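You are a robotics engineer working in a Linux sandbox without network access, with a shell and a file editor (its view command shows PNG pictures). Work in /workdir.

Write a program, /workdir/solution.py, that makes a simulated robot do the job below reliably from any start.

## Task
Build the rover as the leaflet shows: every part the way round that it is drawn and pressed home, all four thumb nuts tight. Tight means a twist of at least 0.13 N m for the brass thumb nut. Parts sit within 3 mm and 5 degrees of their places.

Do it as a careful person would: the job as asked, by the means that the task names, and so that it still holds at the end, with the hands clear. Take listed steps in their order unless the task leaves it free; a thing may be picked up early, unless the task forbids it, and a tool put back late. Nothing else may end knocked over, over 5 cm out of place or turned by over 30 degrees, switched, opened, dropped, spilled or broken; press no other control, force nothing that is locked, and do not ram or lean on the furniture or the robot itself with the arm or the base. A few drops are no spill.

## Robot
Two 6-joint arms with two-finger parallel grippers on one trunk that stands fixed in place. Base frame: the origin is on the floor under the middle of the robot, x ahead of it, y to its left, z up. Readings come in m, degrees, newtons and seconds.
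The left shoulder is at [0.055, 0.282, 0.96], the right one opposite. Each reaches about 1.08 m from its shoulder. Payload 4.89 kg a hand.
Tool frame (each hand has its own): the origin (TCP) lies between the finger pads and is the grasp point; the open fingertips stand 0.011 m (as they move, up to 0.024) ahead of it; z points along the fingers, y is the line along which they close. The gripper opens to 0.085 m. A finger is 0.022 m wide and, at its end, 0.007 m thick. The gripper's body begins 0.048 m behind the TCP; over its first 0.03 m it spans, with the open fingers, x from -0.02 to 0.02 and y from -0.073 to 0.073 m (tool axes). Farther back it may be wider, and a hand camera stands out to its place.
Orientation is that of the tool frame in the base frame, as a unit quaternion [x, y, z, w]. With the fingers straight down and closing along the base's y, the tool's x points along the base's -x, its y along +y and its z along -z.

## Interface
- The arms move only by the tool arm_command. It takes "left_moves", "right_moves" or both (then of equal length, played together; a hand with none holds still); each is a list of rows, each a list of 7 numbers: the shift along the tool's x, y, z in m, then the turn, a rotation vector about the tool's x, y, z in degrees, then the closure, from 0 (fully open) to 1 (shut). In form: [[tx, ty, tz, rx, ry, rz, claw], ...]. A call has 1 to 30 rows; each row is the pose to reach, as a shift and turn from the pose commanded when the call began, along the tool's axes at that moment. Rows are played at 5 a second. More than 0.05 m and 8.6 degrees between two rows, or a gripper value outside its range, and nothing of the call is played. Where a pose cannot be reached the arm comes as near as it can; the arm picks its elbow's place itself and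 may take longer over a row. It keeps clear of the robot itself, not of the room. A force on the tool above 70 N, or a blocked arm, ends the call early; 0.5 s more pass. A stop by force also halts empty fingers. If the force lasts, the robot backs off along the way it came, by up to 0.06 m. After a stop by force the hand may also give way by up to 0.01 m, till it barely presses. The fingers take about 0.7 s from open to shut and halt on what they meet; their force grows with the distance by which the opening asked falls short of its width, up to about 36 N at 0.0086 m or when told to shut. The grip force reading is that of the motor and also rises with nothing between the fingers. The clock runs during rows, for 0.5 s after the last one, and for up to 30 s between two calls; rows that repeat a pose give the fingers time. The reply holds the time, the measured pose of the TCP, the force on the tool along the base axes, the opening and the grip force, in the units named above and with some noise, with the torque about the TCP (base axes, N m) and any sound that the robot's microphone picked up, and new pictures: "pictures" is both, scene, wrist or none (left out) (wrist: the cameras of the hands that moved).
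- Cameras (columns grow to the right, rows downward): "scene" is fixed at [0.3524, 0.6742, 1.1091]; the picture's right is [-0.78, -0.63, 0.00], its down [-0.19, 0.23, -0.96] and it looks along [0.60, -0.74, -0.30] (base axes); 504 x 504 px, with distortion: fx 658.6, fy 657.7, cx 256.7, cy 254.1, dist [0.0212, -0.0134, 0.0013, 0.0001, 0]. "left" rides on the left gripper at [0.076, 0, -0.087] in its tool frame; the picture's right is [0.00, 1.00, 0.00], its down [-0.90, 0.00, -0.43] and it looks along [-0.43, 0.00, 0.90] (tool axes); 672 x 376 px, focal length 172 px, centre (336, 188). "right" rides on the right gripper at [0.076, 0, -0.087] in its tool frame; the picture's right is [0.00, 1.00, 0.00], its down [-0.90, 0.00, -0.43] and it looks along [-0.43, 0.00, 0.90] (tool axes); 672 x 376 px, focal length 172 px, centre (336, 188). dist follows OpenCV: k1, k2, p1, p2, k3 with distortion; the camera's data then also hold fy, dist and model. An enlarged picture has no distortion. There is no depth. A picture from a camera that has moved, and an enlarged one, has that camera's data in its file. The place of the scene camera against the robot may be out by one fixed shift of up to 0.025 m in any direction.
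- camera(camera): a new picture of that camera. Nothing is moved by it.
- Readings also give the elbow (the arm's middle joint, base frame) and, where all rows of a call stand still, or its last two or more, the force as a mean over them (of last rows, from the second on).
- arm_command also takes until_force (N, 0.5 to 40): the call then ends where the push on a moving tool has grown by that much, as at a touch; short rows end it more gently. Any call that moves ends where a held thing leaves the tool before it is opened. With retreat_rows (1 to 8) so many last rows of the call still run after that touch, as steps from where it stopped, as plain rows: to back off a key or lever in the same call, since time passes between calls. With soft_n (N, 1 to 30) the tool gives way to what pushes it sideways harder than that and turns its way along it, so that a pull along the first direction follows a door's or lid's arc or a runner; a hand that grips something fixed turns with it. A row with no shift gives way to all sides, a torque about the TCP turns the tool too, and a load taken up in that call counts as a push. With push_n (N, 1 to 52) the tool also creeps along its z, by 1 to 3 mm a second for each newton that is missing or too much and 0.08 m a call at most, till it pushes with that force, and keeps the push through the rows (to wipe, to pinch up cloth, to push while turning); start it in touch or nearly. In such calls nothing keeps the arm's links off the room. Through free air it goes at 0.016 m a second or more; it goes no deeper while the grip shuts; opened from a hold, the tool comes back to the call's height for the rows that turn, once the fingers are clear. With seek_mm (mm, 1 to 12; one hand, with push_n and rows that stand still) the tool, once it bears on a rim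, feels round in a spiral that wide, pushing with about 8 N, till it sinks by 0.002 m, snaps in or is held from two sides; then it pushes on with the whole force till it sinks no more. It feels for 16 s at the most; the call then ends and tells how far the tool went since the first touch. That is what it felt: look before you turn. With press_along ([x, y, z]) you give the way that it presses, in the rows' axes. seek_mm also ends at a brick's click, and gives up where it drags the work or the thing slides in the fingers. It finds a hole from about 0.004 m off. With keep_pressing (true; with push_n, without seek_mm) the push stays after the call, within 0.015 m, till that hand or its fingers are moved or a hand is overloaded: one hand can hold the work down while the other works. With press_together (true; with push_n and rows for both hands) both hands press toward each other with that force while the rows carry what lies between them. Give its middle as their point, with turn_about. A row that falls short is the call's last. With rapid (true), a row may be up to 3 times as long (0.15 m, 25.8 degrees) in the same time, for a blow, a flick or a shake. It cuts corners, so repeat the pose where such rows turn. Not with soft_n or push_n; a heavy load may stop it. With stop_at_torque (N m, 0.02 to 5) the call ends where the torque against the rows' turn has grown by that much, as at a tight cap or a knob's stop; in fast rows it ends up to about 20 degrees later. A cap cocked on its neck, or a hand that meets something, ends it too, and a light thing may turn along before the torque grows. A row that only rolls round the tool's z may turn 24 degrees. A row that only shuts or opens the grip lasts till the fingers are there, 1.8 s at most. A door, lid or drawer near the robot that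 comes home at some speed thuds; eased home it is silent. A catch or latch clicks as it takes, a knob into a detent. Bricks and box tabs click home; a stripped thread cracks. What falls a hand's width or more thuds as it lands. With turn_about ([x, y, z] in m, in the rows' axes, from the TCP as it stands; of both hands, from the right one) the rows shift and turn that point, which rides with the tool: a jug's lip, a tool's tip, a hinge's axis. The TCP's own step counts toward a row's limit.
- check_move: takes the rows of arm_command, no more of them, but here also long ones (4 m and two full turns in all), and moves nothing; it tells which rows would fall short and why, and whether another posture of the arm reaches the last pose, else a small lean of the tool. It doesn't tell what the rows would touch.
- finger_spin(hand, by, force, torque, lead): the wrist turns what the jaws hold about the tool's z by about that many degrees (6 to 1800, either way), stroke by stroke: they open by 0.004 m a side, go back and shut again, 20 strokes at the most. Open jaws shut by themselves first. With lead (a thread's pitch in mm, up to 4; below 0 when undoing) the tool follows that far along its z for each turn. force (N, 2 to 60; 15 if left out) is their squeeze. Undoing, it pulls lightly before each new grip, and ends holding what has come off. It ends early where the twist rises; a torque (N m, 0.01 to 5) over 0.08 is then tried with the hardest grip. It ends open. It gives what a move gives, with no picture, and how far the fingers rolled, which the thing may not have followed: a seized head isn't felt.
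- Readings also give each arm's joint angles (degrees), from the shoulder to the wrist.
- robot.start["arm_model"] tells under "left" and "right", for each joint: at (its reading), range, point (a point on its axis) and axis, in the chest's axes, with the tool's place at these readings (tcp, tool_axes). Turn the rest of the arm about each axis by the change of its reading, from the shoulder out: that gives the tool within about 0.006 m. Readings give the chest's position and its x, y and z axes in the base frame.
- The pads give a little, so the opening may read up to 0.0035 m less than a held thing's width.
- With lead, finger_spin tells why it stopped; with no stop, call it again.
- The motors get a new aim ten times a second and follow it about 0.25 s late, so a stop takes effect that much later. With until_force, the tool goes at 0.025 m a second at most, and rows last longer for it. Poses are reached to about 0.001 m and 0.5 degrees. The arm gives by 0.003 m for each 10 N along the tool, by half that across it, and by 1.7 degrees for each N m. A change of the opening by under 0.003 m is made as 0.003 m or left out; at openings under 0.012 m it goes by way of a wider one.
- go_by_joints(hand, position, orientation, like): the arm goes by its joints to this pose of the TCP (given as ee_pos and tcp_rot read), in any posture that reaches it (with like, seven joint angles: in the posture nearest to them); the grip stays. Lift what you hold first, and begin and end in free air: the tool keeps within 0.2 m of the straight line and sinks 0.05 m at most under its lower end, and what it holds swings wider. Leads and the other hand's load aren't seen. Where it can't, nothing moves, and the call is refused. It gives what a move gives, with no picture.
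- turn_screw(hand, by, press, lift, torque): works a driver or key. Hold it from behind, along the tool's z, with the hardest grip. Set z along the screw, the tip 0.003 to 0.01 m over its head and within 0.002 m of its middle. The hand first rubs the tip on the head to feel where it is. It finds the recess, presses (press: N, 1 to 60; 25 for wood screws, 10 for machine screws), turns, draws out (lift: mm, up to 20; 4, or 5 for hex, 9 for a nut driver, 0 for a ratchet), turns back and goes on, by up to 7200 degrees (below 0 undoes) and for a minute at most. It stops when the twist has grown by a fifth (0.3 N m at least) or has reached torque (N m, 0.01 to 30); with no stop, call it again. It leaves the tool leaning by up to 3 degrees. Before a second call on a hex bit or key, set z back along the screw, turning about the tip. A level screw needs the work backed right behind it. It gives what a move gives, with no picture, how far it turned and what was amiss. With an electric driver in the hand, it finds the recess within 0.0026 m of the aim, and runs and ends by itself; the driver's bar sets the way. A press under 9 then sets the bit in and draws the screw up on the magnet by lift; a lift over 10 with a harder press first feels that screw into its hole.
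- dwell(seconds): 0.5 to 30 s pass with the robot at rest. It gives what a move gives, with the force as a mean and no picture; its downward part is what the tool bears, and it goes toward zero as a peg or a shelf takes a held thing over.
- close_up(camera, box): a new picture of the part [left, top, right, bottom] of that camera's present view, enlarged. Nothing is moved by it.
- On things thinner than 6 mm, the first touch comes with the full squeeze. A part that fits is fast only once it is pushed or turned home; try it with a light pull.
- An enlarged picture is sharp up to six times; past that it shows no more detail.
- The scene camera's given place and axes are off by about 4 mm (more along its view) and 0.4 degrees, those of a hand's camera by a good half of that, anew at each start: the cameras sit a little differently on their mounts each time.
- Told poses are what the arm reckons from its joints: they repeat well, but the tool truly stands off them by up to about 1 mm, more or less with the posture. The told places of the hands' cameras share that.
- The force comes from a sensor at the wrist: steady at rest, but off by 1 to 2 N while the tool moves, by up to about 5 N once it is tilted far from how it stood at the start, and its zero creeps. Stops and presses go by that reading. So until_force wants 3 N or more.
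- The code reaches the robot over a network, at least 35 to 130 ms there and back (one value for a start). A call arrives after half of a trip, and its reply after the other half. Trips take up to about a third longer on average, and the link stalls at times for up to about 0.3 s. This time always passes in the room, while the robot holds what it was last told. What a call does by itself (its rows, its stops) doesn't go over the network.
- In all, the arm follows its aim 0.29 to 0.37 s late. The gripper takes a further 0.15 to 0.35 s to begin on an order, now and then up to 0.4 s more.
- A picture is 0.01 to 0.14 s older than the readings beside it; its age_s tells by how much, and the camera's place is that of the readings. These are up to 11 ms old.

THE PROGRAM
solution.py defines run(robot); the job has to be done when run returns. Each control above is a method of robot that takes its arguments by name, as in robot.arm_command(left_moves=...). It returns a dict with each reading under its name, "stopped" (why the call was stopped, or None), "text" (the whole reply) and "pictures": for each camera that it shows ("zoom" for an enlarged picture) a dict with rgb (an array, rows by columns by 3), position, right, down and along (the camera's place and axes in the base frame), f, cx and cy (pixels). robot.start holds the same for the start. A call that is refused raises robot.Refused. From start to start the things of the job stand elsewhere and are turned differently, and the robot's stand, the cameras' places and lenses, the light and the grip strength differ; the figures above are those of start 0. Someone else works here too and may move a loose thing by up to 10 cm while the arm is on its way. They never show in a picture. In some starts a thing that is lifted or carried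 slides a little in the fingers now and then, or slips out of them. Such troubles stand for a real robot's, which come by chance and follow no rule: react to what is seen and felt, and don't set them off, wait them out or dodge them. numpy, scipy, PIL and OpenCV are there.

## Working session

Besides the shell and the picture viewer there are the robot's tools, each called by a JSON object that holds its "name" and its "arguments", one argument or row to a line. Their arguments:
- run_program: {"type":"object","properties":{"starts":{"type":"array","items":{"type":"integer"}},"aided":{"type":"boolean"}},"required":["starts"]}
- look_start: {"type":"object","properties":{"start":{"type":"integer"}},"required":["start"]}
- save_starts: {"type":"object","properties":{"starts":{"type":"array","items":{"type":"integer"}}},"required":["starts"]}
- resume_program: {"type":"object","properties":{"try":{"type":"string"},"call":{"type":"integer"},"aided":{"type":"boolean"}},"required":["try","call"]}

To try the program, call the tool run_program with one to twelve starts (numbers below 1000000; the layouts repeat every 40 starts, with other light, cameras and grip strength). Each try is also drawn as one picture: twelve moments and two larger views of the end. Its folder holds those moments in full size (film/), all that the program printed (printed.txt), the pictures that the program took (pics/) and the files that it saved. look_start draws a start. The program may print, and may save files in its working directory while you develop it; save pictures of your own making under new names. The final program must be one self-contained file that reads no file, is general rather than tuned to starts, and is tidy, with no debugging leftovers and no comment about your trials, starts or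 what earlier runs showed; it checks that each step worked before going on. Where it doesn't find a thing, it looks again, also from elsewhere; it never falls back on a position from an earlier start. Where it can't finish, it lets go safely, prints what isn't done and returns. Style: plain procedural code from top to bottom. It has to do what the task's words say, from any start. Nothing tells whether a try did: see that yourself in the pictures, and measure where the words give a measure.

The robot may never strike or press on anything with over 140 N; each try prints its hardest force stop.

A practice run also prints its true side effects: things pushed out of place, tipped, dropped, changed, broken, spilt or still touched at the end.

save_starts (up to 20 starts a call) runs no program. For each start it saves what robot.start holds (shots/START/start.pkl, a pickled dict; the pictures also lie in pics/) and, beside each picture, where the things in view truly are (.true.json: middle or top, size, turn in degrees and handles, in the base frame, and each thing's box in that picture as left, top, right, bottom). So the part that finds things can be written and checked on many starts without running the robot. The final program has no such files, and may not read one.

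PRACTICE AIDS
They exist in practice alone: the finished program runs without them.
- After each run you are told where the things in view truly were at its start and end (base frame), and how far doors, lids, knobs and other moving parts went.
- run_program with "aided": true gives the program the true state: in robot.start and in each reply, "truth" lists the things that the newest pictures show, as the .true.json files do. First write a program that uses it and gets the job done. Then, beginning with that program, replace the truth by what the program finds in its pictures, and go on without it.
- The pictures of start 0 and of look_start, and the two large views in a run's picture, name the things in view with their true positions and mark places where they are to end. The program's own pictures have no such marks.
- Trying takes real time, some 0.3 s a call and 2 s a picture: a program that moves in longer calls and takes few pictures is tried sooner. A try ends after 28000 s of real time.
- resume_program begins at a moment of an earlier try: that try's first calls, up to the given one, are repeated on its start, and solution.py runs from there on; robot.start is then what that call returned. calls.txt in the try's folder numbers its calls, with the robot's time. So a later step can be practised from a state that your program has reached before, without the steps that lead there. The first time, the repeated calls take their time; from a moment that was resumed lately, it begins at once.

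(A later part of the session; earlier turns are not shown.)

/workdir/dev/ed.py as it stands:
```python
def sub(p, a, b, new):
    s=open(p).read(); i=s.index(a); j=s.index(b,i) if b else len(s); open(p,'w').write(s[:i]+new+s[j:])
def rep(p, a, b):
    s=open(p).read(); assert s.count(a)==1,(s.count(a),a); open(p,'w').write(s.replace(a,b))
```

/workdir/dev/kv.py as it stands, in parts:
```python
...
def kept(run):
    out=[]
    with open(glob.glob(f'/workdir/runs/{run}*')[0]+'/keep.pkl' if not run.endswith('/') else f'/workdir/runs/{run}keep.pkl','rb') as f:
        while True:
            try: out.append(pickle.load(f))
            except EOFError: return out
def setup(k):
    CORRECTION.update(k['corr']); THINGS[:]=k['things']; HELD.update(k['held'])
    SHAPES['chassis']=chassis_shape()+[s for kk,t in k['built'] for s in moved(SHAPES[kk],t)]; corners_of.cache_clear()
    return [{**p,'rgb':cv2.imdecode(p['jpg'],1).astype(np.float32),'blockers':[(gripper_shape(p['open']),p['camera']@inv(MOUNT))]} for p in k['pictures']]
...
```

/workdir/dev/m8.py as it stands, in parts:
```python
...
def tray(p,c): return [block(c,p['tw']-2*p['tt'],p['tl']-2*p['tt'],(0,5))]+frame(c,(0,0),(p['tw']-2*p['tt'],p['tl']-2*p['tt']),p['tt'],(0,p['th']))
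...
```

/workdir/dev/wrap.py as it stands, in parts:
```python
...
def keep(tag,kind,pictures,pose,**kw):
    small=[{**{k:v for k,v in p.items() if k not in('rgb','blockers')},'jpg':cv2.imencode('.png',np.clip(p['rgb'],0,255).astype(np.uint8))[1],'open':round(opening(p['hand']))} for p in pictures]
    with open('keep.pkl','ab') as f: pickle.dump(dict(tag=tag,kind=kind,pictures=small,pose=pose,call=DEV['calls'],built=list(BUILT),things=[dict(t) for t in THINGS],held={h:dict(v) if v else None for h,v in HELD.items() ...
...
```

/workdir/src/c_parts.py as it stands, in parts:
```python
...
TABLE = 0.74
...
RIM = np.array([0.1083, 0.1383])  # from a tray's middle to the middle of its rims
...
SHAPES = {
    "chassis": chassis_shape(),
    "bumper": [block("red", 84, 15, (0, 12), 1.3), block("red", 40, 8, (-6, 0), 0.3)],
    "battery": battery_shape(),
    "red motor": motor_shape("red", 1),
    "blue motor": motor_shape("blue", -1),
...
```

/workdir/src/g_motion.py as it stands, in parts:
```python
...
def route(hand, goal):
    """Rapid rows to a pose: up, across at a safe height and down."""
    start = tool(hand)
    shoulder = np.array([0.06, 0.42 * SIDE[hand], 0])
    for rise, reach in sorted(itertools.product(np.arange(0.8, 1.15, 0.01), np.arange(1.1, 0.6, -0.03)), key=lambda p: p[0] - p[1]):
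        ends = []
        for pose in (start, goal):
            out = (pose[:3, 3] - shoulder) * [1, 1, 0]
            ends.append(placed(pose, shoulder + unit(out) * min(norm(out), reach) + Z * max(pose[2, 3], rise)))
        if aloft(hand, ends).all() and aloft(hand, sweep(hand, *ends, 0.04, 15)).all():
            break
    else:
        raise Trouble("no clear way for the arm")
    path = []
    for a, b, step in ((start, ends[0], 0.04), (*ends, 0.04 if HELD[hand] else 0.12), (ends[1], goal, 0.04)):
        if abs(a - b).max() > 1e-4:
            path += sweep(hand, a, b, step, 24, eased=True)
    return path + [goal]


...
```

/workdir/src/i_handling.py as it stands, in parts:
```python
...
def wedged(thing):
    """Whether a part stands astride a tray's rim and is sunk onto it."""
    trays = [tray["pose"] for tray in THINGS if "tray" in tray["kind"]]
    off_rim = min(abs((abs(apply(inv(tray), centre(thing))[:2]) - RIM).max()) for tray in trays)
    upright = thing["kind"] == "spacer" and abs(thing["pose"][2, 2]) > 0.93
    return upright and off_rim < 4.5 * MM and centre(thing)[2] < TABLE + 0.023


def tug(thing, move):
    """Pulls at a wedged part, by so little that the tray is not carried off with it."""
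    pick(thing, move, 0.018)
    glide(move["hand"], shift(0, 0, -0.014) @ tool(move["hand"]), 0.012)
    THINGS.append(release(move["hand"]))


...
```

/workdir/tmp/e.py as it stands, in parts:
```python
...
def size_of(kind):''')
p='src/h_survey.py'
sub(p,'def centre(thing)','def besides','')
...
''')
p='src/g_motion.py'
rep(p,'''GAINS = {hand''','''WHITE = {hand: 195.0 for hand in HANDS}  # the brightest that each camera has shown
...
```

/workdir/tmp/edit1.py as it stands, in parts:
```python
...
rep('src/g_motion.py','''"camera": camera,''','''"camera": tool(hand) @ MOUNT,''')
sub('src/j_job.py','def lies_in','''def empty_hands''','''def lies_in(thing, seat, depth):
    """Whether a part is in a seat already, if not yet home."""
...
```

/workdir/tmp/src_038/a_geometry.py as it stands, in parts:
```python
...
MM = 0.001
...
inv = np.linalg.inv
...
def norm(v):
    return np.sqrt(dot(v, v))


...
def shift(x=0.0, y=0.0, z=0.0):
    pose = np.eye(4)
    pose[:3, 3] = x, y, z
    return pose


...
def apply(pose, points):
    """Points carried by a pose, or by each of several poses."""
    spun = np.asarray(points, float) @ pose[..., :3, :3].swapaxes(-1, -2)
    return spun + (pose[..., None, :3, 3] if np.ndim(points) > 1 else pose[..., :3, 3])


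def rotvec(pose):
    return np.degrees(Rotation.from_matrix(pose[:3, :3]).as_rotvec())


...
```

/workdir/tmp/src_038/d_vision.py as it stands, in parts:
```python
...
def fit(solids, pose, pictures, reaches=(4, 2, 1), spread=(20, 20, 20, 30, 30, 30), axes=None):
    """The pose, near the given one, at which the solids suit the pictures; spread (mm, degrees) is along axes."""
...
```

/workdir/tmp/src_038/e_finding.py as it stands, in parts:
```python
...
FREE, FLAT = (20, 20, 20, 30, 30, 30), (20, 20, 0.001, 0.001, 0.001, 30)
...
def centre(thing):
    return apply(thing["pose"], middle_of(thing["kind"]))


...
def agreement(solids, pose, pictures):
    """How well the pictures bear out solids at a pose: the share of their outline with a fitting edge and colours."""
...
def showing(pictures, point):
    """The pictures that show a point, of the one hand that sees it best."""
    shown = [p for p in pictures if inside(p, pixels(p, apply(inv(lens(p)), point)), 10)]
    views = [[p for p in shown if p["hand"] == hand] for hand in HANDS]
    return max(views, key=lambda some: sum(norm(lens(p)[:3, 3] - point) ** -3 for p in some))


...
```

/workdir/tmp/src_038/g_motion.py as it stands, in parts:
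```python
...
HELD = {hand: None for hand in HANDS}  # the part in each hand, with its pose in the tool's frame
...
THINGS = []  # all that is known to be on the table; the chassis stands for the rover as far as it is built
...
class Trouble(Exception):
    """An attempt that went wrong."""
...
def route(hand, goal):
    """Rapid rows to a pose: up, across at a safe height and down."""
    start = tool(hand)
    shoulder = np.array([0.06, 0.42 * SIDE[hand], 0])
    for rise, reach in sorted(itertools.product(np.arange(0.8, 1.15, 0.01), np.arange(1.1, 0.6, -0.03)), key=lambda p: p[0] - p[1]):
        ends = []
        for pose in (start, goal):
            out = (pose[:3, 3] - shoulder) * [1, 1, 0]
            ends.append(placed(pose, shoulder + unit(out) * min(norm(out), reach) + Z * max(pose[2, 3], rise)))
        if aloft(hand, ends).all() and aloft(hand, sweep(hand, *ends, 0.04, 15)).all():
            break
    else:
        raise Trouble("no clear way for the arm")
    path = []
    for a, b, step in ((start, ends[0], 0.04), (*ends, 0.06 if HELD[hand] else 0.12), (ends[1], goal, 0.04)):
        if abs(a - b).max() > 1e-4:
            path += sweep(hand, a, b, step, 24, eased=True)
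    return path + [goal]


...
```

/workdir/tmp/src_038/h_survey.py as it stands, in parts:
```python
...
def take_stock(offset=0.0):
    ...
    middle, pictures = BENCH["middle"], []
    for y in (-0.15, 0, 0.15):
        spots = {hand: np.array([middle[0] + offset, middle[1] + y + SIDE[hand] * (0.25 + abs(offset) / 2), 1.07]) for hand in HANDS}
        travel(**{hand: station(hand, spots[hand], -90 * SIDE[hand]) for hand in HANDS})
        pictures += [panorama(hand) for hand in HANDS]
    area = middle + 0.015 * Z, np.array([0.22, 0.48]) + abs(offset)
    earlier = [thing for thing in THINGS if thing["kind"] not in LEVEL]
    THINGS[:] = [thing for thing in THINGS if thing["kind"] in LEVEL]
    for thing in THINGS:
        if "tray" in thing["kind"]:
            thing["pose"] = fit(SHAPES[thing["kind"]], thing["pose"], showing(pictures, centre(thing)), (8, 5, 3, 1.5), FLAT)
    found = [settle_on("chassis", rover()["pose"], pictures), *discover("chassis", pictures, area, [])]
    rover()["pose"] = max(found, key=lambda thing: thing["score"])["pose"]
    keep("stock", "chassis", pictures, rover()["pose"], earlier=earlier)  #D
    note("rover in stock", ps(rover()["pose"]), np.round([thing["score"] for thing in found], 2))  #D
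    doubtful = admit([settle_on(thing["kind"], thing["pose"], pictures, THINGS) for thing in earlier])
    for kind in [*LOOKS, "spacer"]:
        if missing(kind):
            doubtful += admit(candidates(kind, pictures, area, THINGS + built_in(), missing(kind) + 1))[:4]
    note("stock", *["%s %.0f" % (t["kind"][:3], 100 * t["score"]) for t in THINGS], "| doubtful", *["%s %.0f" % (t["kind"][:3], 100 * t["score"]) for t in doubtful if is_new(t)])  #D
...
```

```bash
cd /workdir && cat src/e_finding.py
```

```text
# ---------------------------------------------------------------- finding things

# What to look for: per kind its key colour, middle and radius (mm) of the patch of that colour, the axes that may point up.
LOOKS = {
    "tan tray": ("tan", (0, 0, 5), 110, [Z]),
    "white tray": ("white", (0, 0, 5), 110, [Z]),
    "chassis": ("black", (0, 0, 17), 60, [Z]),
    "deck": ("teal", (0, 0, 3), 55, [Z]),
    "wheel": ("black", (0, 0, 0), 16, [Y, -Z, unit([0, 0.6, 1])]),
    "red motor": ("yellow", (0, 12, 14), 12, [Z, X, -X, -Z]),
    "blue motor": ("yellow", (0, 12, 14), 12, [Z, X, -X, -Z]),
    "battery": ("orange", (0, 6, 10), 14, [Z, X, -X]),
    "board": ("red", (0, 0, 1), 22, [Z, -Z, unit([0.65, 0, 1]), unit([-0.65, 0, 1])]),
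    "bumper": ("red", (0, 0, 5), 14, [Z, Y, -Z, unit([0, 1, 0.8])]),
    "sensor": ("blue", (0, -5, 14), 12, [-Y, unit([0, -1, -0.7]), unit([0, -1, 0.5]), Y, Z]),
    "lamp": ("amber", (0, 0, 12), 8, [Y, Z]),
    "nut": ("brass", (0, 0, 7), 9, [Z, -Z, unit([0, 0.55, 1])]),
}
ROUND = ("wheel", "spacer", "nut", "lamp")
COUNT = {kind: {"wheel": 2, "spacer": 4, "nut": 4}.get(kind, 1) for kind in SHAPES}
LEVEL = ("tan tray", "white tray", "chassis", "leaflet")
SURE = {kind: 0.1 if kind in LEVEL else {"board": 0.18, "spacer": 0.3, "nut": 0.28}.get(kind, 0.25) for kind in SHAPES}
FREE, FLAT = (20, 20, 20, 30, 30, 30), (20, 20, 0.001, 0.001, 0.001, 30)


@functools.cache
def corners_of(kind):
    points = np.vstack([solid["corners"] for solid in SHAPES[kind]])
    return points[ConvexHull(points).vertices]


def middle_of(kind):
    return (corners_of(kind).min(0) + corners_of(kind).max(0)) / 2


def centre(thing):
    return apply(thing["pose"], middle_of(thing["kind"]))


def size_of(kind):
    return norm(corners_of(kind) - middle_of(kind)).max()


def foot(kind, pose):
    return apply(pose, corners_of(kind))[:, 2].min()


def floor_at(things, point):
    """The height of the table, or of the floor of the tray that lies at a point."""
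    trays = [apply(inv(thing["pose"]), point) for thing in things if "tray" in thing["kind"]]
    return TABLE + 0.005 * any((abs(spot[:2]) < [0.11, 0.14]).all() for spot in trays)


def along_sight(picture, point, height):
    """The point at a height that the picture shows in the same place."""
    eye = lens(picture)[:3, 3]
    return eye + (point - eye) * (height - eye[2]) / (point[2] - eye[2])


def level_grid(middle, half, cell):
    """Points of a level grid, indexed [x, y]."""
    counts = np.round(np.broadcast_to(half, 2) / cell)
    x, y = np.meshgrid(*(np.arange(-n, n + 1) * cell for n in counts), indexing="ij")
    return middle + np.stack([x, y, 0 * x], -1)


def tints_at(picture, points):
    """The picture's tints where it shows these points, and whether it does."""
    spots = pixels(picture, apply(inv(lens(picture)), points))
    return tint(sample(picture["rgb"], spots)), inside(picture, spots)


def balance(picture):
    """Log gains for red, green and blue that give the table top its own tint."""
    tints, shown = tints_at(picture, level_grid([0.8, 0, TABLE], (0.2, 0.6), 0.005))
    tints = tints[shown & (tints[..., 2] > 4.5)][:, :2]
    bluish = tints[:, 1] - tints[:, 0]
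    usual = np.median(tints[bluish > np.median(bluish)], 0)
    for _ in range(5):
        usual = np.median(tints[norm(tints - usual) < 0.05], 0)
    return 1.1 * np.insert(TABLE_TINT - usual, 1, 0).astype(np.float32)


def balanced(rgb, gains):
    """The picture with the gains applied, but less so where it is nearly white."""
    return rgb * np.exp(gains * np.clip((255 - rgb.mean(-1, keepdims=True)) / 50, 0, 1))


def patches(picture, colour, radius, area):
    """Points where the picture shows a patch of a colour of about that radius, within an area (middle, half size)."""
    cell = max(radius / 8, MM)
    grid = level_grid(area[0], area[1], cell)
    tints, shown = tints_at(picture, grid)
    like = (likeness(tints, colour) * shown).astype(np.float32)
    blur = [cv2.GaussianBlur(like, (0, 0), k * radius / cell) for k in (0.6, 1.8)]
    stands_out = blur[0] - blur[1]
    peak = (stands_out == ndimage.maximum_filter(stands_out, int(2 * radius / cell) + 1)) & (stands_out > 0.12)
    return grid[peak]


def rings(picture, area, known, rise):
    """Scores and poses of spacers that stand so high over the floor, told by their tops: a bright ring round a dark hole."""
    grid = level_grid([*area[0][:2], TABLE + 0.0305 + rise], area[1], 0.7 * MM)
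    tints, shown = tints_at(picture, grid)
    light = cv2.GaussianBlur(tints[..., 2], (0, 0), 1)
    around = [np.roll(light, (round(6.7 * np.cos(a)), round(6.7 * np.sin(a))), (0, 1)) for a in np.arange(12) * np.pi / 6]
    depth = (np.min(around, 0) - light) * shown * (np.min(around, 0) > 4.9)
    peak = (depth == ndimage.maximum_filter(depth, 9)) & (depth > 0.3)
    tops = [along_sight(picture, top, floor_at(known, top) + 0.028 + rise) for top in grid[peak]]
    return [(score, shift(*top - 0.014 * Z)) for score, top in zip(depth[peak], tops)]


def bars(picture, area, known, rise):
    """The same for lying spacers: a bright bar with shade all round it, which shows on the white tray too."""
    grid = level_grid([*area[0][:2], TABLE + 0.009 + rise], area[1], MM)
    tints, shown = tints_at(picture, grid)
    light, depths = cv2.GaussianBlur(tints[..., 2], (0, 0), 0.5), []
    boxes = [box for a in (-1, 1) for b in (-1, 1) for box in ((15 * a, 2.5 * b, 3, 0.7), (7 * a, 8 * b, 1, 2.5))]
    for yaw in range(0, 180, 10):
        window = apply(turn(Z, -yaw), level_grid(np.zeros(3), 19, 1))[..., :2]
        bar, *rim = (cv2.erode(light, np.uint8((abs(window - box[:2]) <= box[2:]).all(-1))) for box in [(0, 0, 9, 2.5), *boxes])
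        depths.append((bar - np.max(rim, 0)) * (bar > 4.9))
    depth, yaws = np.max(depths, 0) * shown * (likeness(tints, "white") > 0.3), 10 * np.argmax(depths, 0)
    peak = (depth == ndimage.maximum_filter(depth, 15)) & (depth > 0.04)
    middles = [along_sight(picture, middle, floor_at(known, middle) + 0.0065 + rise) for middle in grid[peak]]
    return [(score, shift(*middle) @ turn(Z, yaw) @ turn(Y, 90)) for score, middle, yaw in zip(depth[peak], middles, yaws[peak])]


def stereo(kind, picture, point, pictures):
    """The point on a picture's line of sight at which all pictures show a kind's colour best."""
    colour, _, radius, _ = LOOKS[kind]
    points = np.array([along_sight(picture, point, TABLE + height) for height in np.arange(0.005, 0.09, 0.002)])
    patch = level_grid(np.zeros(3), radius * MM, radius * MM / 3).reshape(-1, 3)
    return points[sum(likeness(tints_at(other, points[:, None] + patch)[0], colour).mean(1) for other in pictures).argmax()]


def all_ways_up(kind):
    heights, around = np.linspace(-1, 1, 50), 2.4 * np.arange(50)
    ups = np.stack([np.sqrt(1 - heights**2) * np.cos(around), np.sqrt(1 - heights**2) * np.sin(around), heights], 1)
    return [turn(X, tilt)[2, :3] for tilt in range(0, 181, 15)] if kind in ROUND else ups


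def match(kind, picture, point, floor=None):
    """The poses near a point whose colours suit the picture best, each with its score; on a floor, or else any way up."""
    key, ups = LOOKS[kind][1], LOOKS[kind][3] if floor else all_ways_up(kind)
    solids = SHAPES[kind]
    eye, cell, slack = lens(picture)[:3, 3], max(size_of(kind) / 13, 0.9 * MM), 5
    grid = level_grid(point, 17 * cell, cell)
    tints, shown = tints_at(picture, level_grid(point, (17 + slack) * cell, cell / 2))
    names = sorted({solid["colour"] for solid in solids} - {"", "steel"})
    like = np.stack([np.where(shown, likeness(tints, name), 0.3) for name in names], -1).astype(np.float32)
    like = np.atleast_3d(cv2.GaussianBlur(like, (3, 3), 1))[::2, ::2]
    labels = np.array([solid["colour"] for solid in solids] + ["-"])
    found = []
    for up in ups:
        rest = swing(up, Z)
        height = point[2] - apply(rest, key)[2] * MM
        if floor:
            height = TABLE if kind in LEVEL else floor + 0.01 * (kind == "deck") - foot(kind, rest)
        scored = []
        yaws = range(-120, -50, 10) if "tray" in kind else range(0, 360, 10)
        for yaw in [0] if kind in ROUND and abs(up[2]) == 1 else yaws:
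            pose = turn(Z, yaw) @ rest
            lever = apply(pose, np.array(key) * MM)
            pose = placed(pose, along_sight(picture, point, height + lever[2]) - lever)
            rays = unit(grid - eye).reshape(-1, 3) @ pose[:3, :3]
            seen = labels[cast(solids, apply(inv(pose), eye), rays)[1]].reshape(grid.shape[:2])
            masks = np.stack([seen == name for name in names], -1)
            areas = masks.sum((0, 1))
            rim = np.atleast_3d(cv2.dilate(masks.astype(np.uint8), np.ones((5, 5)))) * ~masks
            weights = (masks / (areas + 1e-9) - 0.7 * rim / (rim.sum((0, 1)) + 1e-9)) * np.sqrt(areas) / np.sqrt(areas).sum()
            scores = cv2.matchTemplate(like, weights.astype(np.float32), cv2.TM_CCORR)
            offset = (np.array(np.unravel_index(scores.argmax(), scores.shape)) - slack) * cell
            scored.append((scores.max(), shift(*offset) @ pose))
        found.append(max(scored, key=lambda entry: entry[0]))
    return found


def agreement(solids, pose, pictures):
    """How well the pictures bear out solids at a pose: the share of their outline with a fitting edge and colours."""
    total, count, seen = 0.0, 8.0, {}
    for picture in pictures:
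        edges = edges_in(picture, solids, pose, 4)
        if len(edges["spots"]) < 5:
            continue
        slack = max(1.0, 0.5 * MM * picture["f"] / np.median(edges["points"][:, 2]))
        offsets, worth = profiles(picture, edges, int(2 * slack))
        good = (worth * np.exp(-0.5 * (offsets / slack) ** 2)).max(1)
        sides = tint(sample(picture["rgb"], edges["spots"][:, None] + (slack + 2) * edges["normals"][:, None] * [[-1], [1]]))
        for index in set(edges["colour"].ravel()) - {NOTHING, COLOURS.index("steel")}:
            here = edges["colour"] == index
            like = np.sqrt(likeness(sides, COLOURS[index]))
            good *= np.where(here, 0.4 + 0.6 * like, 1).prod(1)
            if here.sum() > 8 and (index != BLACK or len(solids) < 5):
                seen[index] = max(seen.get(index, 0), like[here].mean())
        weight = np.where(edges["colour"][:, 0] == edges["colour"][:, 1], 0.3, 1.0)
        total, count = total + good @ weight, count + weight.sum()
    return total / count * min(1.0, 0.4 + 1.5 * min(seen.values(), default=1))


def showing(pictures, point):
    """The pictures that show a point, of the one hand that sees it best."""
    shown = [p for p in pictures if inside(p, pixels(p, apply(inv(lens(p)), point)), 10)]
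    views = [[p for p in shown if p["hand"] == hand] for hand in HANDS]
    return max(views, key=lambda some: sum(norm(lens(p)[:3, 3] - point) ** -3 for p in some))


def settle_on(kind, pose, pictures, known=()):
    """A thing, fitted to the pictures from a guessed pose, with a score for how well they bear it out."""
    pictures = showing(pictures, pose[:3, 3])
    wide = min(size_of(kind) / MM / 7, 12)
    pose = fit(SHAPES[kind], pose, pictures, (wide + 0.5,), FLAT)
    pose = fit(SHAPES[kind], pose, pictures, (wide + 0.5, wide / 2 + 1, 1.5, 1), FLAT if kind in LEVEL else FREE)
    sunk = max(0.0, floor_at(known, pose[:3, 3]) - 2 * MM - foot(kind, pose)) * (kind not in LEVEL + ("deck",))
    return {"kind": kind, "pose": pose, "score": agreement(SHAPES[kind], pose, pictures) - 20 * sunk}


def relief(nut, pictures):
    """How uneven the upper face of a nut looks at least: it is plain but for the collar."""
    radii, around = np.linspace(4, 8.3, 16), np.radians(np.arange(0, 360, 12))[:, None]
    face = np.stack(np.broadcast_arrays(radii * np.cos(around), radii * np.sin(around), 11 if nut[2, 2] > 0 else 3), -1)
    light = np.array([tints_at(picture, apply(nut, face * MM))[0][..., 2] for picture in pictures])
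    return np.percentile(np.ptp(light - ndimage.gaussian_filter1d(light, 3, mode="nearest"), axis=2), 80, axis=1).min()


def right_way_round(thing, pictures, known):
    """The thing, or the same turned end for end if the pictures bear that out better."""
    kind, pose = thing["kind"], thing["pose"]
    reverse = shift(0, 0, 14 * MM) @ turn(X, 180) if kind == "nut" else shift(*2 * middle_of(kind)[:2]) @ turn(Z, 180)
    other = settle_on(kind, pose @ reverse, pictures, known)
    if kind == "nut" and abs(pose[2, 2]) > 0.7:
        note("relief %.2f" % relief(pose, pictures))  #D
        return thing if (relief(pose, pictures) > 0.1) == (pose[2, 2] < 0) else other
    return max(thing, other, key=lambda one: one["score"])


def explained(things, picture, point, colour):
    """Whether a known thing accounts for a patch of colour at a point."""
    eye = lens(picture)[:3, 3]
    for thing in things:
        solids, back = SHAPES[thing["kind"]], inv(thing["pose"])
        which = cast(solids, apply(back, eye), unit(point - eye)[None] @ back[:3, :3].T)[1][0]
        if which >= 0 and "tray" not in thing["kind"] and (thing["kind"] == "leaflet" or solids[which]["colour"] == colour):
            return True
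    return False


def overlap(a, b):
    """Whether the middle of one of two things lies within the box of the other, or right over that of its like."""
    for one, other in ((a, b), (b, a)):
        point, box = apply(inv(other["pose"]) @ one["pose"], middle_of(one["kind"])), corners_of(other["kind"])
        if not {a["kind"], b["kind"]} & {"deck", *LEVEL} and (point > box.min(0)).all() and (point < box.max(0)).all():
            return True
    return a["kind"] == b["kind"] and norm((centre(a) - centre(b))[:2]) < 6 * MM


def sightings(kind, picture, pictures, area, known, tumbled):
    """Scores and rough poses for what one of the pictures shows of a kind of thing."""
    if kind == "spacer":
        rises = (0, 0.015, 0.03, 0.05) if tumbled else (0,)
        return [guess for rise in rises for finder in (rings, bars) for guess in finder(picture, area, known, rise)]
    colour, _, radius, _ = LOOKS[kind]
    points = [point for point in patches(picture, colour, radius * MM, area) if not explained(known, picture, point, colour)]
    places = [(stereo(kind, picture, point, pictures), None) if tumbled else (point, floor_at(known, point)) for point in points]
    return [guess for place in places for guess in match(kind, picture, *place) if guess[0] > 0.2]


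def guesses_for(kind, pictures, area, known, tumbled):
    """Rough poses for a kind of thing, the most promising first."""
    guesses = [guess for picture in pictures for guess in sightings(kind, picture, pictures, area, known, tumbled)]
    if COUNT[kind] > 1 or tumbled:
        reach, spread = ((5, 3), FREE) if tumbled else ((2,), FLAT)
        guesses = sorted(guesses, key=lambda guess: -guess[0])[: 60 if tumbled else None]
        guesses = [(0, fit(SHAPES[kind], pose, showing(pictures, pose[:3, 3]), reach, spread)) for _, pose in guesses]
        guesses = [(agreement(SHAPES[kind], pose, showing(pictures, pose[:3, 3])), pose) for _, pose in guesses]
    return [pose for _, pose in sorted(guesses, key=lambda guess: -guess[0])]


def candidates(kind, pictures, area, known, wanted, tumbled=False):
    """What may be things of a kind within an area, apart from the known things; the best borne out come first."""
    tried = []
    for pose in guesses_for(kind, pictures, area, known, tumbled):
        alike = (norm((pose - old)[:3, 3]) < 0.3 * size_of(kind) and angle(pose[2, :3], old[2, :3]) < 10 for old in tried)
        if len(tried) < 6 + 5 * wanted and not any(alike):
            tried.append(pose)
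    found = []
    for thing in sorted((settle_on(kind, pose, pictures, known) for pose in tried), key=lambda thing: -thing["score"]):
        if not any(overlap(thing, other) for other in known + found):
            found.append(thing)
    return found


def discover(kind, pictures, area, known, tumbled=False):
    """A list with the one thing of a kind that the pictures show best, or an empty one."""
    return [thing for thing in candidates(kind, pictures, area, known, 1, tumbled)[:1] if thing["score"] > SURE[kind]]


def find_leaflet(tray, pictures):
    """The leaflet stands behind the tan tray and to its left."""
    guesses = [shift(*tray[:3, 3]) @ shift(x, y) @ turn(Z, yaw) for x in (0.18, 0.21) for y in (0.22, 0.26, 0.3) for yaw in (-5, 5)]
    return max((settle_on("leaflet", pose, pictures) for pose in guesses), key=lambda thing: thing["score"])


def calibrate(hand, thing, pictures):
    """Fits a level thing and the place of a hand's camera on its mount together."""
    spread = np.r_[FLAT, [2] * 3, [0.25] * 3] * np.tile(np.repeat([MM, np.radians(1)], 3), 2)
    for reach in (8, 6, 4, 3, 2, 1.5, 1):
        axes = shift(*thing["pose"][:3, 3])
        terms = []
        for picture in pictures:
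            term = edge_term(picture, SHAPES[thing["kind"]], thing["pose"], reach * MM)
            if term:
                terms.append({**term, "slopes": np.hstack([term["slopes"] @ carried(inv(lens(picture)) @ axes), -term["slopes"]])})
        off = np.r_[np.zeros(6), CORRECTION[hand][:3, 3], np.radians(rotvec(CORRECTION[hand]))]
        step = best_step(terms, np.diag(1 / spread**2), -off)
        thing["pose"] = axes @ nudge(step[:6]) @ inv(axes) @ thing["pose"]
        CORRECTION[hand] = CORRECTION[hand] @ nudge(step[6:])
```

```bash
cd /workdir/dev && cat > t30.py <<'E'
from kv import *
import time,os
runs=[os.path.basename(r) for r in sorted(glob.glob('/workdir/runs/03[0239]_*')) if os.path.exists(r+'/keep.pkl')]
for run in runs[int(sys.argv[1])::2]:
    K=[k for k in kept(run+'/') if k['tag']=='stock']
    for k in ([K[0],K[-1]] if len(K)>1 else K):
        pics=setup(k); trays=[t for t in THINGS if 'tray' in t['kind']]
        out=[]; t0=time.time()
        for t in trays:
            S=SHAPES[t['kind']]; views=showing(pics,centre(t))
            poses=[fit(S,shift(*o)@t['pose'],views,(8,5,3,1.5),FLAT) for o in 0.018*np.array([0*X,X,-X,Y,-Y])]
            sc=[agreement(S,p,views) for p in poses]; b=int(np.argmax(sc))
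            out.append('%s %.2f best %.2f moved %s %.1f'%(t['kind'][:3],sc[0],sc[b],np.round((poses[b]-t['pose'])[:2,3]*1e3,1),norm(rotvec(inv(poses[b])@t['pose']))))
        print(run,k['call'],*out,'%.1fs'%(time.time()-t0),flush=True)
E
(python t30.py 0 > ../tmp/o0.txt & python t30.py 1 > ../tmp/o1.txt; wait); sort ../tmp/o0.txt ../tmp/o1.txt
```

```text
030_start65 1177 tan 0.44 best 0.44 moved [0. 0.] 0.0 whi 0.29 best 0.29 moved [0. 0.] 0.0 1.8s
030_start65 42 tan 0.40 best 0.40 moved [ 0. -0.] 0.0 whi 0.24 best 0.24 moved [-0.  1.] 0.1 1.4s
030_start67 42 tan 0.38 best 0.38 moved [-0. -0.] 0.0 whi 0.29 best 0.29 moved [0. 0.] 0.0 2.3s
030_start67 933 tan 0.40 best 0.40 moved [-0.  0.] 0.0 whi 0.29 best 0.29 moved [-0. -0.] 0.0 2.3s
030_start71 42 tan 0.46 best 0.46 moved [0. 0.] 0.0 whi 0.20 best 0.20 moved [ 0. -0.] 0.0 1.7s
030_start71 608 tan 0.48 best 0.48 moved [-0.  0.] 0.0 whi 0.32 best 0.32 moved [-0. -0.] 0.0 1.6s
030_start73 322 tan 0.37 best 0.37 moved [0. 0.] 0.0 whi 0.21 best 0.21 moved [ 0. -0.] 0.0 2.4s
030_start73 42 tan 0.49 best 0.49 moved [0. 0.] 0.0 whi 0.20 best 0.20 moved [-0. -0.] 0.0 2.4s
032_start120 44 tan 0.41 best 0.41 moved [-0. -0.] 0.0 whi 0.29 best 0.29 moved [-0.1 -0.3] 0.2 2.4s
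032_start120 888 tan 0.30 best 0.30 moved [0. 0.] 0.0 whi 0.27 best 0.27 moved [0. 0.] 0.0 3.1s
032_start54 43 tan 0.44 best 0.44 moved [0. 0.] 0.0 whi 0.24 best 0.24 moved [-0. -0.] 0.0 2.4s
032_start70 208 tan 0.45 best 0.45 moved [ 0. -0.] 0.0 whi 0.23 best 0.23 moved [0. 0.] 0.0 2.4s
032_start70 44 tan 0.47 best 0.47 moved [ 0. -0.] 0.0 whi 0.15 best 0.15 moved [-0.1  0.1] 0.1 2.4s
032_start75 142 tan 0.48 best 0.48 moved [-0.  0.] 0.0 whi 0.20 best 0.20 moved [ 0. -0.] 0.0 2.3s
032_start75 44 tan 0.53 best 0.53 moved [0. 0.] 0.0 whi 0.23 best 0.23 moved [-0.  0.] 0.0 2.3s
033_start57 44 tan 0.45 best 0.45 moved [0.  2.3] 0.0 whi 0.23 best 0.23 moved [-0.  0.] 0.0 1.4s
033_start57 791 tan 0.37 best 0.37 moved [-0.  0.] 0.0 whi 0.02 best 0.03 moved [  2.3 -18.7] 0.5 2.9s
033_start58 44 tan 0.39 best 0.39 moved [-0.  0.] 0.0 whi 0.25 best 0.25 moved [-0. -0.] 0.0 2.4s
033_start66 44 tan 0.39 best 0.39 moved [0. 0.] 0.0 whi 0.26 best 0.26 moved [ 0. -0.] 0.0 1.4s
033_start66 563 tan 0.43 best 0.43 moved [-0.  0.] 0.0 whi 0.27 best 0.27 moved [-0. -0.] 0.0 1.4s
033_start72 322 tan 0.51 best 0.51 moved [-0. -0.] 0.0 whi 0.21 best 0.21 moved [-0. -0.] 0.0 1.6s
033_start72 44 tan 0.49 best 0.49 moved [-0. -0.] 0.0 whi 0.22 best 0.22 moved [ 0.1 -1.4] 0.1 1.4s
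039_start105 43 tan 0.36 best 0.36 moved [0. 0.] 0.0 whi 0.23 best 0.23 moved [-0.  0.] 0.0 1.4s
039_start105 87 tan 0.36 best 0.36 moved [-0. -0.] 0.0 whi 0.20 best 0.20 moved [-0.4 -5.8] 2.6 1.5s
039_start25 43 tan 0.39 best 0.39 moved [ 0. -0.] 0.0 whi 0.28 best 0.28 moved [0. 0.] 0.0 2.3s
039_start25 81 tan 0.37 best 0.37 moved [-0.  0.] 0.0 whi 0.08 best 0.21 moved [ -2.2 -17.9] 3.1 2.3s
039_start65 43 tan 0.36 best 0.36 moved [0. 0.] 0.0 whi 0.28 best 0.28 moved [-0. -0.] 0.0 2.4s
039_start65 92 tan 0.38 best 0.38 moved [ 0. -0.] 0.0 whi 0.10 best 0.26 moved [ -2.4 -21.8] 3.1 2.3s
```

```bash
cd /workdir && python - <<'E'
import sys; sys.path.insert(0,'dev')
from ed import *
rep('src/h_survey.py','''    for thing in THINGS:
        if "tray" in thing["kind"]:
            thing["pose"] = fit(SHAPES[thing["kind"]], thing["pose"], showing(pictures, centre(thing)), (8, 5, 3, 1.5), FLAT)
''','''    for tray in trays_among(THINGS):
        solids, views = SHAPES[tray["kind"]], showing(pictures, centre(tray))
        poses = [fit(solids, shift(*0.018 * way) @ tray["pose"], views, (8, 5, 3, 1.5), FLAT) for way in (0 * X, X, -X, Y, -Y)]
        tray["pose"] = max(poses, key=lambda pose: agreement(solids, pose, views))
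''')
rep('src/e_finding.py','''def floor_at(things, point):
    """The height of the table, or of the floor of the tray that lies at a point."""
    trays = [apply(inv(thing["pose"]), point) for thing in things if "tray" in thing["kind"]]
    return TABLE + 0.005 * any((abs(spot[:2]) < [0.11, 0.14]).all() for spot in trays)
''','''def trays_among(things):
    return [thing for thing in things if "tray" in thing["kind"]]


def beyond_rim(things, point):
    """How far a point is outside the middle line of a tray's rim; below zero within a tray."""
    return min([1.0] + [(abs(apply(inv(tray["pose"]), point)[:2]) - RIM).max() for tray in trays_among(things)])


def floor_at(things, point):
    """The height of the table, or of the floor of the tray that lies at a point."""
    return TABLE + 0.005 * (beyond_rim(things, point) < 1.7 * MM)
''')
sub('src/i_handling.py','''    trays = [tray["pose"] for tray in THINGS''','''def tug(''','''    upright = thing["kind"] == "spacer" and abs(thing["pose"][2, 2]) > 0.93
    return upright and abs(beyond_rim(THINGS, centre(thing))) < 4.5 * MM and centre(thing)[2] < TABLE + 0.0235


''')
rep('src/j_job.py','''            tug(thing, move)
            raise Trouble(f"the {kind} was wedged on a tray's rim")''','''            if failures < 3:
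                tug(thing, move)
            raise Trouble(f"the {kind} is wedged on a tray's rim")''')
rep('src/g_motion.py','0.06 if HELD[hand] else 0.12','0.04 if HELD[hand] else 0.12')
E
python dev/build.py dev && cd dev && python - <<'E'
from kv import *
for run in ('039_start25/','039_start65/','033_start66/'):
    for k in kept(run):
        if k['tag']=='examine' and k['kind']=='spacer':
            setup(k); t={'kind':'spacer','pose':k['pose']}; print(run,k['call'],wedged(t),round(beyond_rim(THINGS,centre(t))*1e3,1),floor_at(THINGS,centre(t)))
E
```

```text
039_start25/ 48 True -2.8 0.745
039_start25/ 86 False 20.2 0.74
039_start25/ 90 False 13.9 0.74
039_start25/ 94 False 128.2 0.74
039_start25/ 98 False -26.0 0.745
039_start25/ 102 False 16.5 0.74
039_start65/ 47 False 9.2 0.74
039_start65/ 51 False 30.3 0.74
039_start65/ 55 True -1.4 0.745
039_start65/ 59 True -1.6 0.745
039_start65/ 97 False 26.0 0.74
039_start65/ 101 False 45.1 0.74
039_start65/ 105 False 13.9 0.74
033_start66/ 238 False -10.7 0.745
033_start66/ 257 False -13.1 0.745
033_start66/ 276 False 36.1 0.74
033_start66/ 295 False 30.2 0.74
```

{"name": "run_program", "arguments": {
  "starts": [160,187,76,41]
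}}

```text
start 160: the program ran to its end; ended at 1247 s after 634 calls; force stops 0; side effects: none; picture: runs/040_start160/film.png
truly, at the start (base frame, m): rover chassis middle [0.879, -0.015, 0.767], turned -172.0 degrees; orange nine volt battery middle [0.783, 0.331, 0.753], turned 87.0 degrees; white spacer middle [0.871, 0.236, 0.759], turned 122.0 degrees; white spacer middle [0.842, 0.328, 0.759], turned 159.0 degrees; white spacer middle [0.805, 0.277, 0.759], turned -19.0 degrees; white spacer middle [0.95, 0.143, 0.759], turned -139.0 degrees; teal deck middle [0.957, 0.248, 0.764], turned 0.0 degrees; red-ended gear motor middle [0.807, 0.162, 0.756], turned -90.0 degrees; rover wheel middle [0.807, 0.218, 0.773], turned -93.0 degrees; blue-ended gear motor middle [0.761, -0.077, 0.751], turned 118.0 degrees; rover wheel middle [0.807, -0.258, 0.773], turned -89.0 degrees; red bumper middle [0.864, -0.2, 0.752], turned 15.0 degrees; brass thumb nut middle [0.958, -0.181, 0.751], turned 72.0 degrees; brass thumb nut middle [0.956, -0.251, 0.75], turned -18.0 degrees; brass thumb nut middle [0.771, -0.36, 0.75], turned -12.0 degrees; brass thumb nut middle [0.912, -0.38, 0.751], turned -166.0 degrees
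truly, at the end (base frame, m): rover chassis middle [0.828, -0.023, 0.767], turned 179.0 degrees; orange nine volt battery middle [0.828, -0.049, 0.765], turned 179.0 degrees; white spacer middle [0.792, 0.02, 0.771], turned 116.0 degrees; white spacer middle [0.864, -0.099, 0.771], turned 59.0 degrees; white spacer middle [0.79, -0.098, 0.771], turned -95.0 degrees; white spacer middle [0.866, 0.018, 0.771], turned -116.0 degrees; teal deck middle [0.828, -0.031, 0.792], turned 179.0 degrees; red-ended gear motor middle [0.869, -0.05, 0.768], turned 179.0 degrees; rover wheel middle [0.77, -0.028, 0.769], turned 90.0 degrees; blue-ended gear motor middle [0.787, -0.048, 0.768], turned 179.0 degrees; rover wheel middle [0.886, -0.03, 0.769], turned 90.0 degrees; red bumper middle [0.83, 0.053, 0.767], turned -2.0 degrees; brass thumb nut middle [0.79, -0.098, 0.793], turned -51.0 degrees; brass thumb nut middle [0.792, 0.02, 0.793], turned -97.0 degrees; brass thumb nut middle [0.866, 0.018, 0.793], turned 26.0 degrees; brass thumb nut middle [0.864, -0.1, 0.793], turned -129.0 degrees
The rover is built.

start 187: the program ran to its end; ended at 1427 s after 951 calls; force stops 0; side effects: rv nut2 on the floor; picture: runs/040_start187/film.png
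truly, at the start (base frame, m): rover chassis middle [0.76, 0.12, 0.767], turned -90.0 degrees; orange nine volt battery middle [0.642, 0.427, 0.753], turned -114.0 degrees; white spacer middle [0.726, 0.359, 0.759], turned 89.0 degrees; white spacer middle [0.842, 0.324, 0.759], turned 11.0 degrees; white spacer middle [0.74, 0.222, 0.754], turned -122.0 degrees; white spacer middle [0.816, 0.309, 0.759], turned -3.0 degrees; teal deck middle [0.846, 0.418, 0.76], turned 92.0 degrees; red-ended gear motor middle [0.644, 0.272, 0.756], turned -85.0 degrees; rover wheel middle [0.639, 0.328, 0.773], turned -86.0 degrees; blue-ended gear motor middle [0.61, -0.102, 0.756], turned -66.0 degrees; rover wheel middle [0.634, -0.161, 0.773], turned -86.0 degrees; red bumper middle [0.716, -0.137, 0.756], turned -89.0 degrees; brass thumb nut middle [0.711, -0.046, 0.745], turned -126.0 degrees; brass thumb nut middle [0.612, 0.048, 0.745], turned -23.0 degrees; brass thumb nut middle [0.633, -0.392, 0.745], turned -143.0 degrees; brass thumb nut middle [0.882, -0.215, 0.745], turned 107.0 degrees
truly, at the end (base frame, m): rover chassis middle [0.726, 0.085, 0.767], turned 59.0 degrees; orange nine volt battery middle [0.704, 0.098, 0.765], turned 59.0 degrees; white spacer middle [0.781, 0.095, 0.771], turned 56.0 degrees; white spacer middle [0.681, 0.156, 0.771], turned -32.0 degrees; white spacer middle [0.642, 0.093, 0.771], turned -76.0 degrees; white spacer middle [0.743, 0.031, 0.771], turned -21.0 degrees; teal deck middle [0.72, 0.089, 0.792], turned 59.0 degrees; red-ended gear motor middle [0.682, 0.063, 0.768], turned 59.0 degrees; rover wheel middle [0.751, 0.137, 0.769], turned -29.0 degrees; blue-ended gear motor middle [0.725, 0.133, 0.768], turned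 59.0 degrees; rover wheel middle [0.691, 0.038, 0.769], turned -26.0 degrees; red bumper middle [0.791, 0.045, 0.767], turned -121.0 degrees; brass thumb nut middle [0.742, 0.031, 0.793], turned 97.0 degrees; brass thumb nut middle [0.642, 0.093, 0.793], turned -138.0 degrees; brass thumb nut middle [0.505, 0.306, 0.005], turned 155.0 degrees; brass thumb nut middle [0.68, 0.156, 0.793], turned 80.0 degrees
Mishap: the nut slipped in the fingers
Mishap: the nut is not where it was
Mishap: the nut is not where it was
Mishap: the nut is not where it was
Mishap: the nut is not where it was
Mishap: the nut is not where it was
Mishap: the nut is not where it was
Mishap: the nut is not where it was
Mishap: the nut was not found
Mishap: the nut is not where it was
Mishap: the nut is not where it was
Mishap: the nut was not found
Stopped, as it went wrong 10 times. Not built in: nut, board, sensor, lamp

start 76: the program ran to its end; ended at 1195 s after 614 calls; force stops 0; side effects: none; picture: runs/040_start76/film.png
truly, at the start (base frame, m): rover chassis middle [0.93, -0.083, 0.767], turned -90.0 degrees; orange nine volt battery middle [0.829, 0.235, 0.753], turned -63.0 degrees; white spacer middle [1.027, 0.289, 0.754], turned 77.0 degrees; white spacer middle [0.798, 0.289, 0.759], turned 2.0 degrees; white spacer middle [0.762, 0.166, 0.759], turned 94.0 degrees; white spacer middle [0.878, 0.219, 0.759], turned 172.0 degrees; teal deck middle [0.957, 0.215, 0.764], turned 5.0 degrees; red-ended gear motor middle [0.816, 0.115, 0.756], turned -85.0 degrees; rover wheel middle [0.81, 0.171, 0.773], turned -86.0 degrees; blue-ended gear motor middle [0.739, -0.167, 0.751], turned -19.0 degrees; rover wheel middle [0.807, -0.308, 0.773],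 turned -89.0 degrees; red bumper middle [0.89, -0.285, 0.756], turned -90.0 degrees; brass thumb nut middle [0.784, -0.107, 0.745], turned -174.0 degrees; brass thumb nut middle [0.967, -0.295, 0.75], turned -79.0 degrees; brass thumb nut middle [0.874, -0.365, 0.75], turned 25.0 degrees; brass thumb nut middle [0.862, -0.448, 0.748], turned -88.0 degrees
truly, at the end (base frame, m): rover chassis middle [0.83, -0.063, 0.767], turned 14.0 degrees; orange nine volt battery middle [0.824, -0.038, 0.765], turned 14.0 degrees; white spacer middle [0.876, -0.095, 0.771], turned 64.0 degrees; white spacer middle [0.848, 0.02, 0.771], turned -76.0 degrees; white spacer middle [0.776, 0.002, 0.771], turned 12.0 degrees; white spacer middle [0.803, -0.113, 0.771], turned -179.0 degrees; teal deck middle [0.828, -0.055, 0.792], turned 14.0 degrees; red-ended gear motor middle [0.784, -0.048, 0.768], turned 14.0 degrees; rover wheel middle [0.772, -0.071, 0.769], turned 115.0 degrees; blue-ended gear motor middle [0.863, -0.028, 0.768], turned 14.0 degrees; rover wheel middle [0.885, -0.044, 0.769], turned -78.0 degrees; red bumper middle [0.848, -0.137, 0.767], turned -166.0 degrees; brass thumb nut middle [0.848, 0.019, 0.793], turned 107.0 degrees; brass thumb nut middle [0.876, -0.095, 0.793], turned -95.0 degrees; brass thumb nut middle [0.776, 0.002, 0.793], turned -96.0 degrees; brass thumb nut middle [0.804, -0.113, 0.793], turned -69.0 degrees
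The rover is built.

start 41: the program ran to its end; ended at 1247 s after 649 calls; force stops 0; side effects: none; picture: runs/040_start41/film.png
truly, at the start (base frame, m): rover chassis middle [0.805, 0.08, 0.767], turned -90.0 degrees; orange nine volt battery middle [0.695, 0.376, 0.753], turned -128.0 degrees; white spacer middle [0.867, 0.433, 0.759], turned 177.0 degrees; white spacer middle [0.746, 0.278, 0.759], turned -155.0 degrees; white spacer middle [0.832, 0.456, 0.754], turned -135.0 degrees; white spacer middle [0.782, 0.345, 0.759], turned -20.0 degrees; teal deck middle [0.863, 0.246, 0.759], turned 175.0 degrees; red-ended gear motor middle [0.682, 0.262, 0.756], turned -118.0 degrees; rover wheel middle [0.707, 0.318, 0.773], turned -92.0 degrees; blue-ended gear motor middle [0.673, 0.05, 0.751], turned 147.0 degrees; rover wheel middle [0.707, -0.158, 0.773], turned -89.0 degrees; red bumper middle [0.697, -0.091, 0.752], turned -5.0 degrees; brass thumb nut middle [0.831, -0.145, 0.75], turned -166.0 degrees; brass thumb nut middle [0.858, -0.042, 0.745], turned -169.0 degrees; brass thumb nut middle [0.742, -0.301, 0.745], turned -33.0 degrees; brass thumb nut middle [0.609, -0.263, 0.745], turned 103.0 degrees
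truly, at the end (base frame, m): rover chassis middle [0.726, 0.035, 0.767], turned 177.0 degrees; orange nine volt battery middle [0.724, 0.009, 0.765], turned 177.0 degrees; white spacer middle [0.691, 0.078, 0.771], turned 159.0 degrees; white spacer middle [0.759, -0.043, 0.771], turned 113.0 degrees; white spacer middle [0.684, -0.039, 0.771], turned 117.0 degrees; white spacer middle [0.765, 0.074, 0.771], turned -147.0 degrees; teal deck middle [0.726, 0.026, 0.792], turned 177.0 degrees; red-ended gear motor middle [0.765, 0.007, 0.768], turned 177.0 degrees; rover wheel middle [0.783, 0.026, 0.769], turned -92.0 degrees; blue-ended gear motor middle [0.683, 0.011, 0.768], turned 177.0 degrees; rover wheel middle [0.668, 0.032, 0.769], turned 81.0 degrees; red bumper middle [0.73, 0.111, 0.767], turned -4.0 degrees; brass thumb nut middle [0.684, -0.039, 0.793], turned 58.0 degrees; brass thumb nut middle [0.758, -0.043, 0.793], turned 132.0 degrees; brass thumb nut middle [0.691, 0.079, 0.793], turned -12.0 degrees; brass thumb nut middle [0.765, 0.075, 0.793], turned 91.0 degrees
The rover is built.
```

```bash
cd /workdir; grep -n "TROUBLE" runs/040_start187/log.txt | head -3; n=$(grep -n "TROUBLE" runs/040_start187/log.txt | head -1 | cut -d: -f1); sed -n "$((n-22)),$((n+12))p" runs/040_start187/log.txt | cut -c1-220; for s in 160 76 41; do tail -1 runs/040_start$s/log.txt; grep -c snap runs/040_start$s/log.txt; grep seated runs/040_start$s/log.txt | tail -3; done
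```

```text
336: 783 c433 TROUBLE the nut slipped in the fingers
344: 813 c469 TROUBLE the nut is not where it was
393: 958 c550 TROUBLE the nut is not where it was
 723 c400 stroke [640.7  91.4 816.2] [ 74.    0.  179.8] -165 -43 30.9 [2.0, -1.2, 14.2]
 726 c402   >  {'rapid': True, 'right_moves': 4, 'stop_at_torque': 0.19} F[-0.3, -1.7, 1.1] T[0.12, -0.13, -0.16] o19.2 stopped in row 4
 726 c402 stroke [640.6  91.5 815.6] [ 58.6  -0.1 179.8] -44 -27 31.3 [2.0, -1.2, 14.2]
 733 c407 rover [725.7  83.4 740.2] [-121.8   -0.1   -0.1] 0.26
 733 c408 seated [ 0.3 -0.3 -0.2] [-0.   0.4  0.8] 0.62 []
 733 c408 === MARK nut cpu 155 real 1643
 741 c412 relief 0.35
 741 c412 examine nut [ 632.7 -391.7  752.2] [176.1   0.4 179.1] -> [ 632.5 -392.5  751.4] [-174.3    0.  -180. ] [0.58 0.61]
 741 c412 plan right 27.5 None tilts [60, 30] [ -0.   15.9 -10.2] [-90.   0.  60.]
 748 c414 pick nut right width 19.8 33.8 last look [ 1.3 -0.2 -0.1] [-0.  0.  0.] 0.54
 750 c415   >  {'right_moves': 8, 'until_force': 6} F[0.0, -2.5, 2.3] T[0.22, -0.28, -0.35] o33.6 
 752 c416 gripped [-0.2  0.  -0.7] [0.2 0.2 0.1] 20.0
 758 c419 hold nut [ 0.8 -0.3  0.3] [-0.  -0.  -0.1] 0.59 slid [-0.1 -0.3  1.4] [-0.  -0.  -0.4] 0.60
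 761 c420   >  {'right_moves': 9, 'until_force': 8} F[0.7, 0.1, 6.3] T[-0.08, 0.24, -0.1] o19.5 
 761 c420 put down [-0.2 -0.   0.5] [-0.  0.  0.]
 768 c426 examine nut [ 626.8 -120.3  755.4] [ 97.7  89.8 -38. ] -> [ 629.6 -119.8  755.2] [58.7 90.   0. ] [0.57 0.43]
 768 c426 plan right 14.1 None tilts [60, 30] [  0.  -11.9  27.6] [ 90.   0. 150.]
 774 c428 pick nut right width 19.8 33.8 last look [ 0.7 -0.7  0.1] [-0.  0.  0.] 0.57
 776 c429   >  {'right_moves': 8, 'until_force': 6} F[-0.7, -3.5, 1.3] T[0.16, -0.23, -0.46] o33.6 
 778 c430 gripped [0.5 0.2 0. ] [-0.2  0.1 -0.2] 20.0
 782 c432   >  {'right_moves': 15, 'rapid': True} F[-0.2, -0.2, -0.2] T[0.04, -0.06, -0.01] o0.0 heard: thud, thud | stopped in row 9: the held thing left the tool
 783 c433   > dwell {'seconds': 1} heard: thud
 783 c433 TROUBLE the nut slipped in the fingers
 783 c433 === MARK trouble cpu 162 real 1718
 790 c460 rover in stock [725.5  83.3 740. ] [-121.6   -0.    -0. ] [0.49 0.5 ]
 790 c460 stock tan 38 lea 47 whi 36 cha 100 boa 30 sen 50 lam 39 nut 38 nut 55 | doubtful
 808 c465 in seat? nut [-0.9 -2.2  3.2] [-12.8   4.4   6. ] 0.01
 808 c465 in seat? nut [1.1 5.  4. ] [ 3.5 11.  -0.2] 0.01
 813 c469 relief 0.22
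 813 c469 examine nut [630.9  81.  765.6] [75.6 21.8 16.6] -> [637.7  86.6 770.2] [-101.1  -32.1  158. ] [0.03]
 813 c469 TROUBLE the nut is not where it was
 813 c469 === MARK trouble cpu 176 real 1777
 823 c496 rover in stock [725.2  83.  740. ] [-121.6   -0.    -0. ] [0.51 0.51]
 823 c496 stock tan 38 lea 47 whi 36 cha 100 boa 30 sen 48 lam 42 nut 43 nut 57 | doubtful
 840 c501 in seat? nut [-1.3 -0.6  1.2] [ 2.6 -2.4  5.3] 0.01
1247 c634 END cpu 219 real 3143
16
1140 c575 seated [0.5 0.2 1.3] [ 0.1  0.6 -1.1] 0.56 ['snap']
1195 c606 seated [-0.1 -0.4  0.1] [0.3 0.6 0. ] 0.54 ['snap']
1242 c633 seated [ 0.1 -0.2 -1.8] [ 0.   0.3 -0. ] 0.18 ['snap']
1195 c614 END cpu 217 real 3166
16
1075 c545 seated [-0.8 -0.   0.7] [-0.1  0.6 -0. ] 0.51 ['snap']
1155 c591 seated [-0.3 -0.2  0. ] [-0.2  0.2 -0.5] 0.57 ['snap']
1190 c613 seated [-0.6 -0.1 -0.8] [ 0.  -0.1 -0.8] 0.29 ['snap']
1247 c649 END cpu 226 real 3187
16
1108 c567 seated [ 0.4 -0.4  1. ] [-0.1 -0.7 -0.2] 0.53 ['snap']
1185 c612 seated [ 0.1 -0.6  0.1] [0.1 0.6 0.2] 0.56 ['snap']
1242 c648 seated [0.5 0.1 0.3] [-0.  -0.7  0.3] 0.28 ['snap']
```

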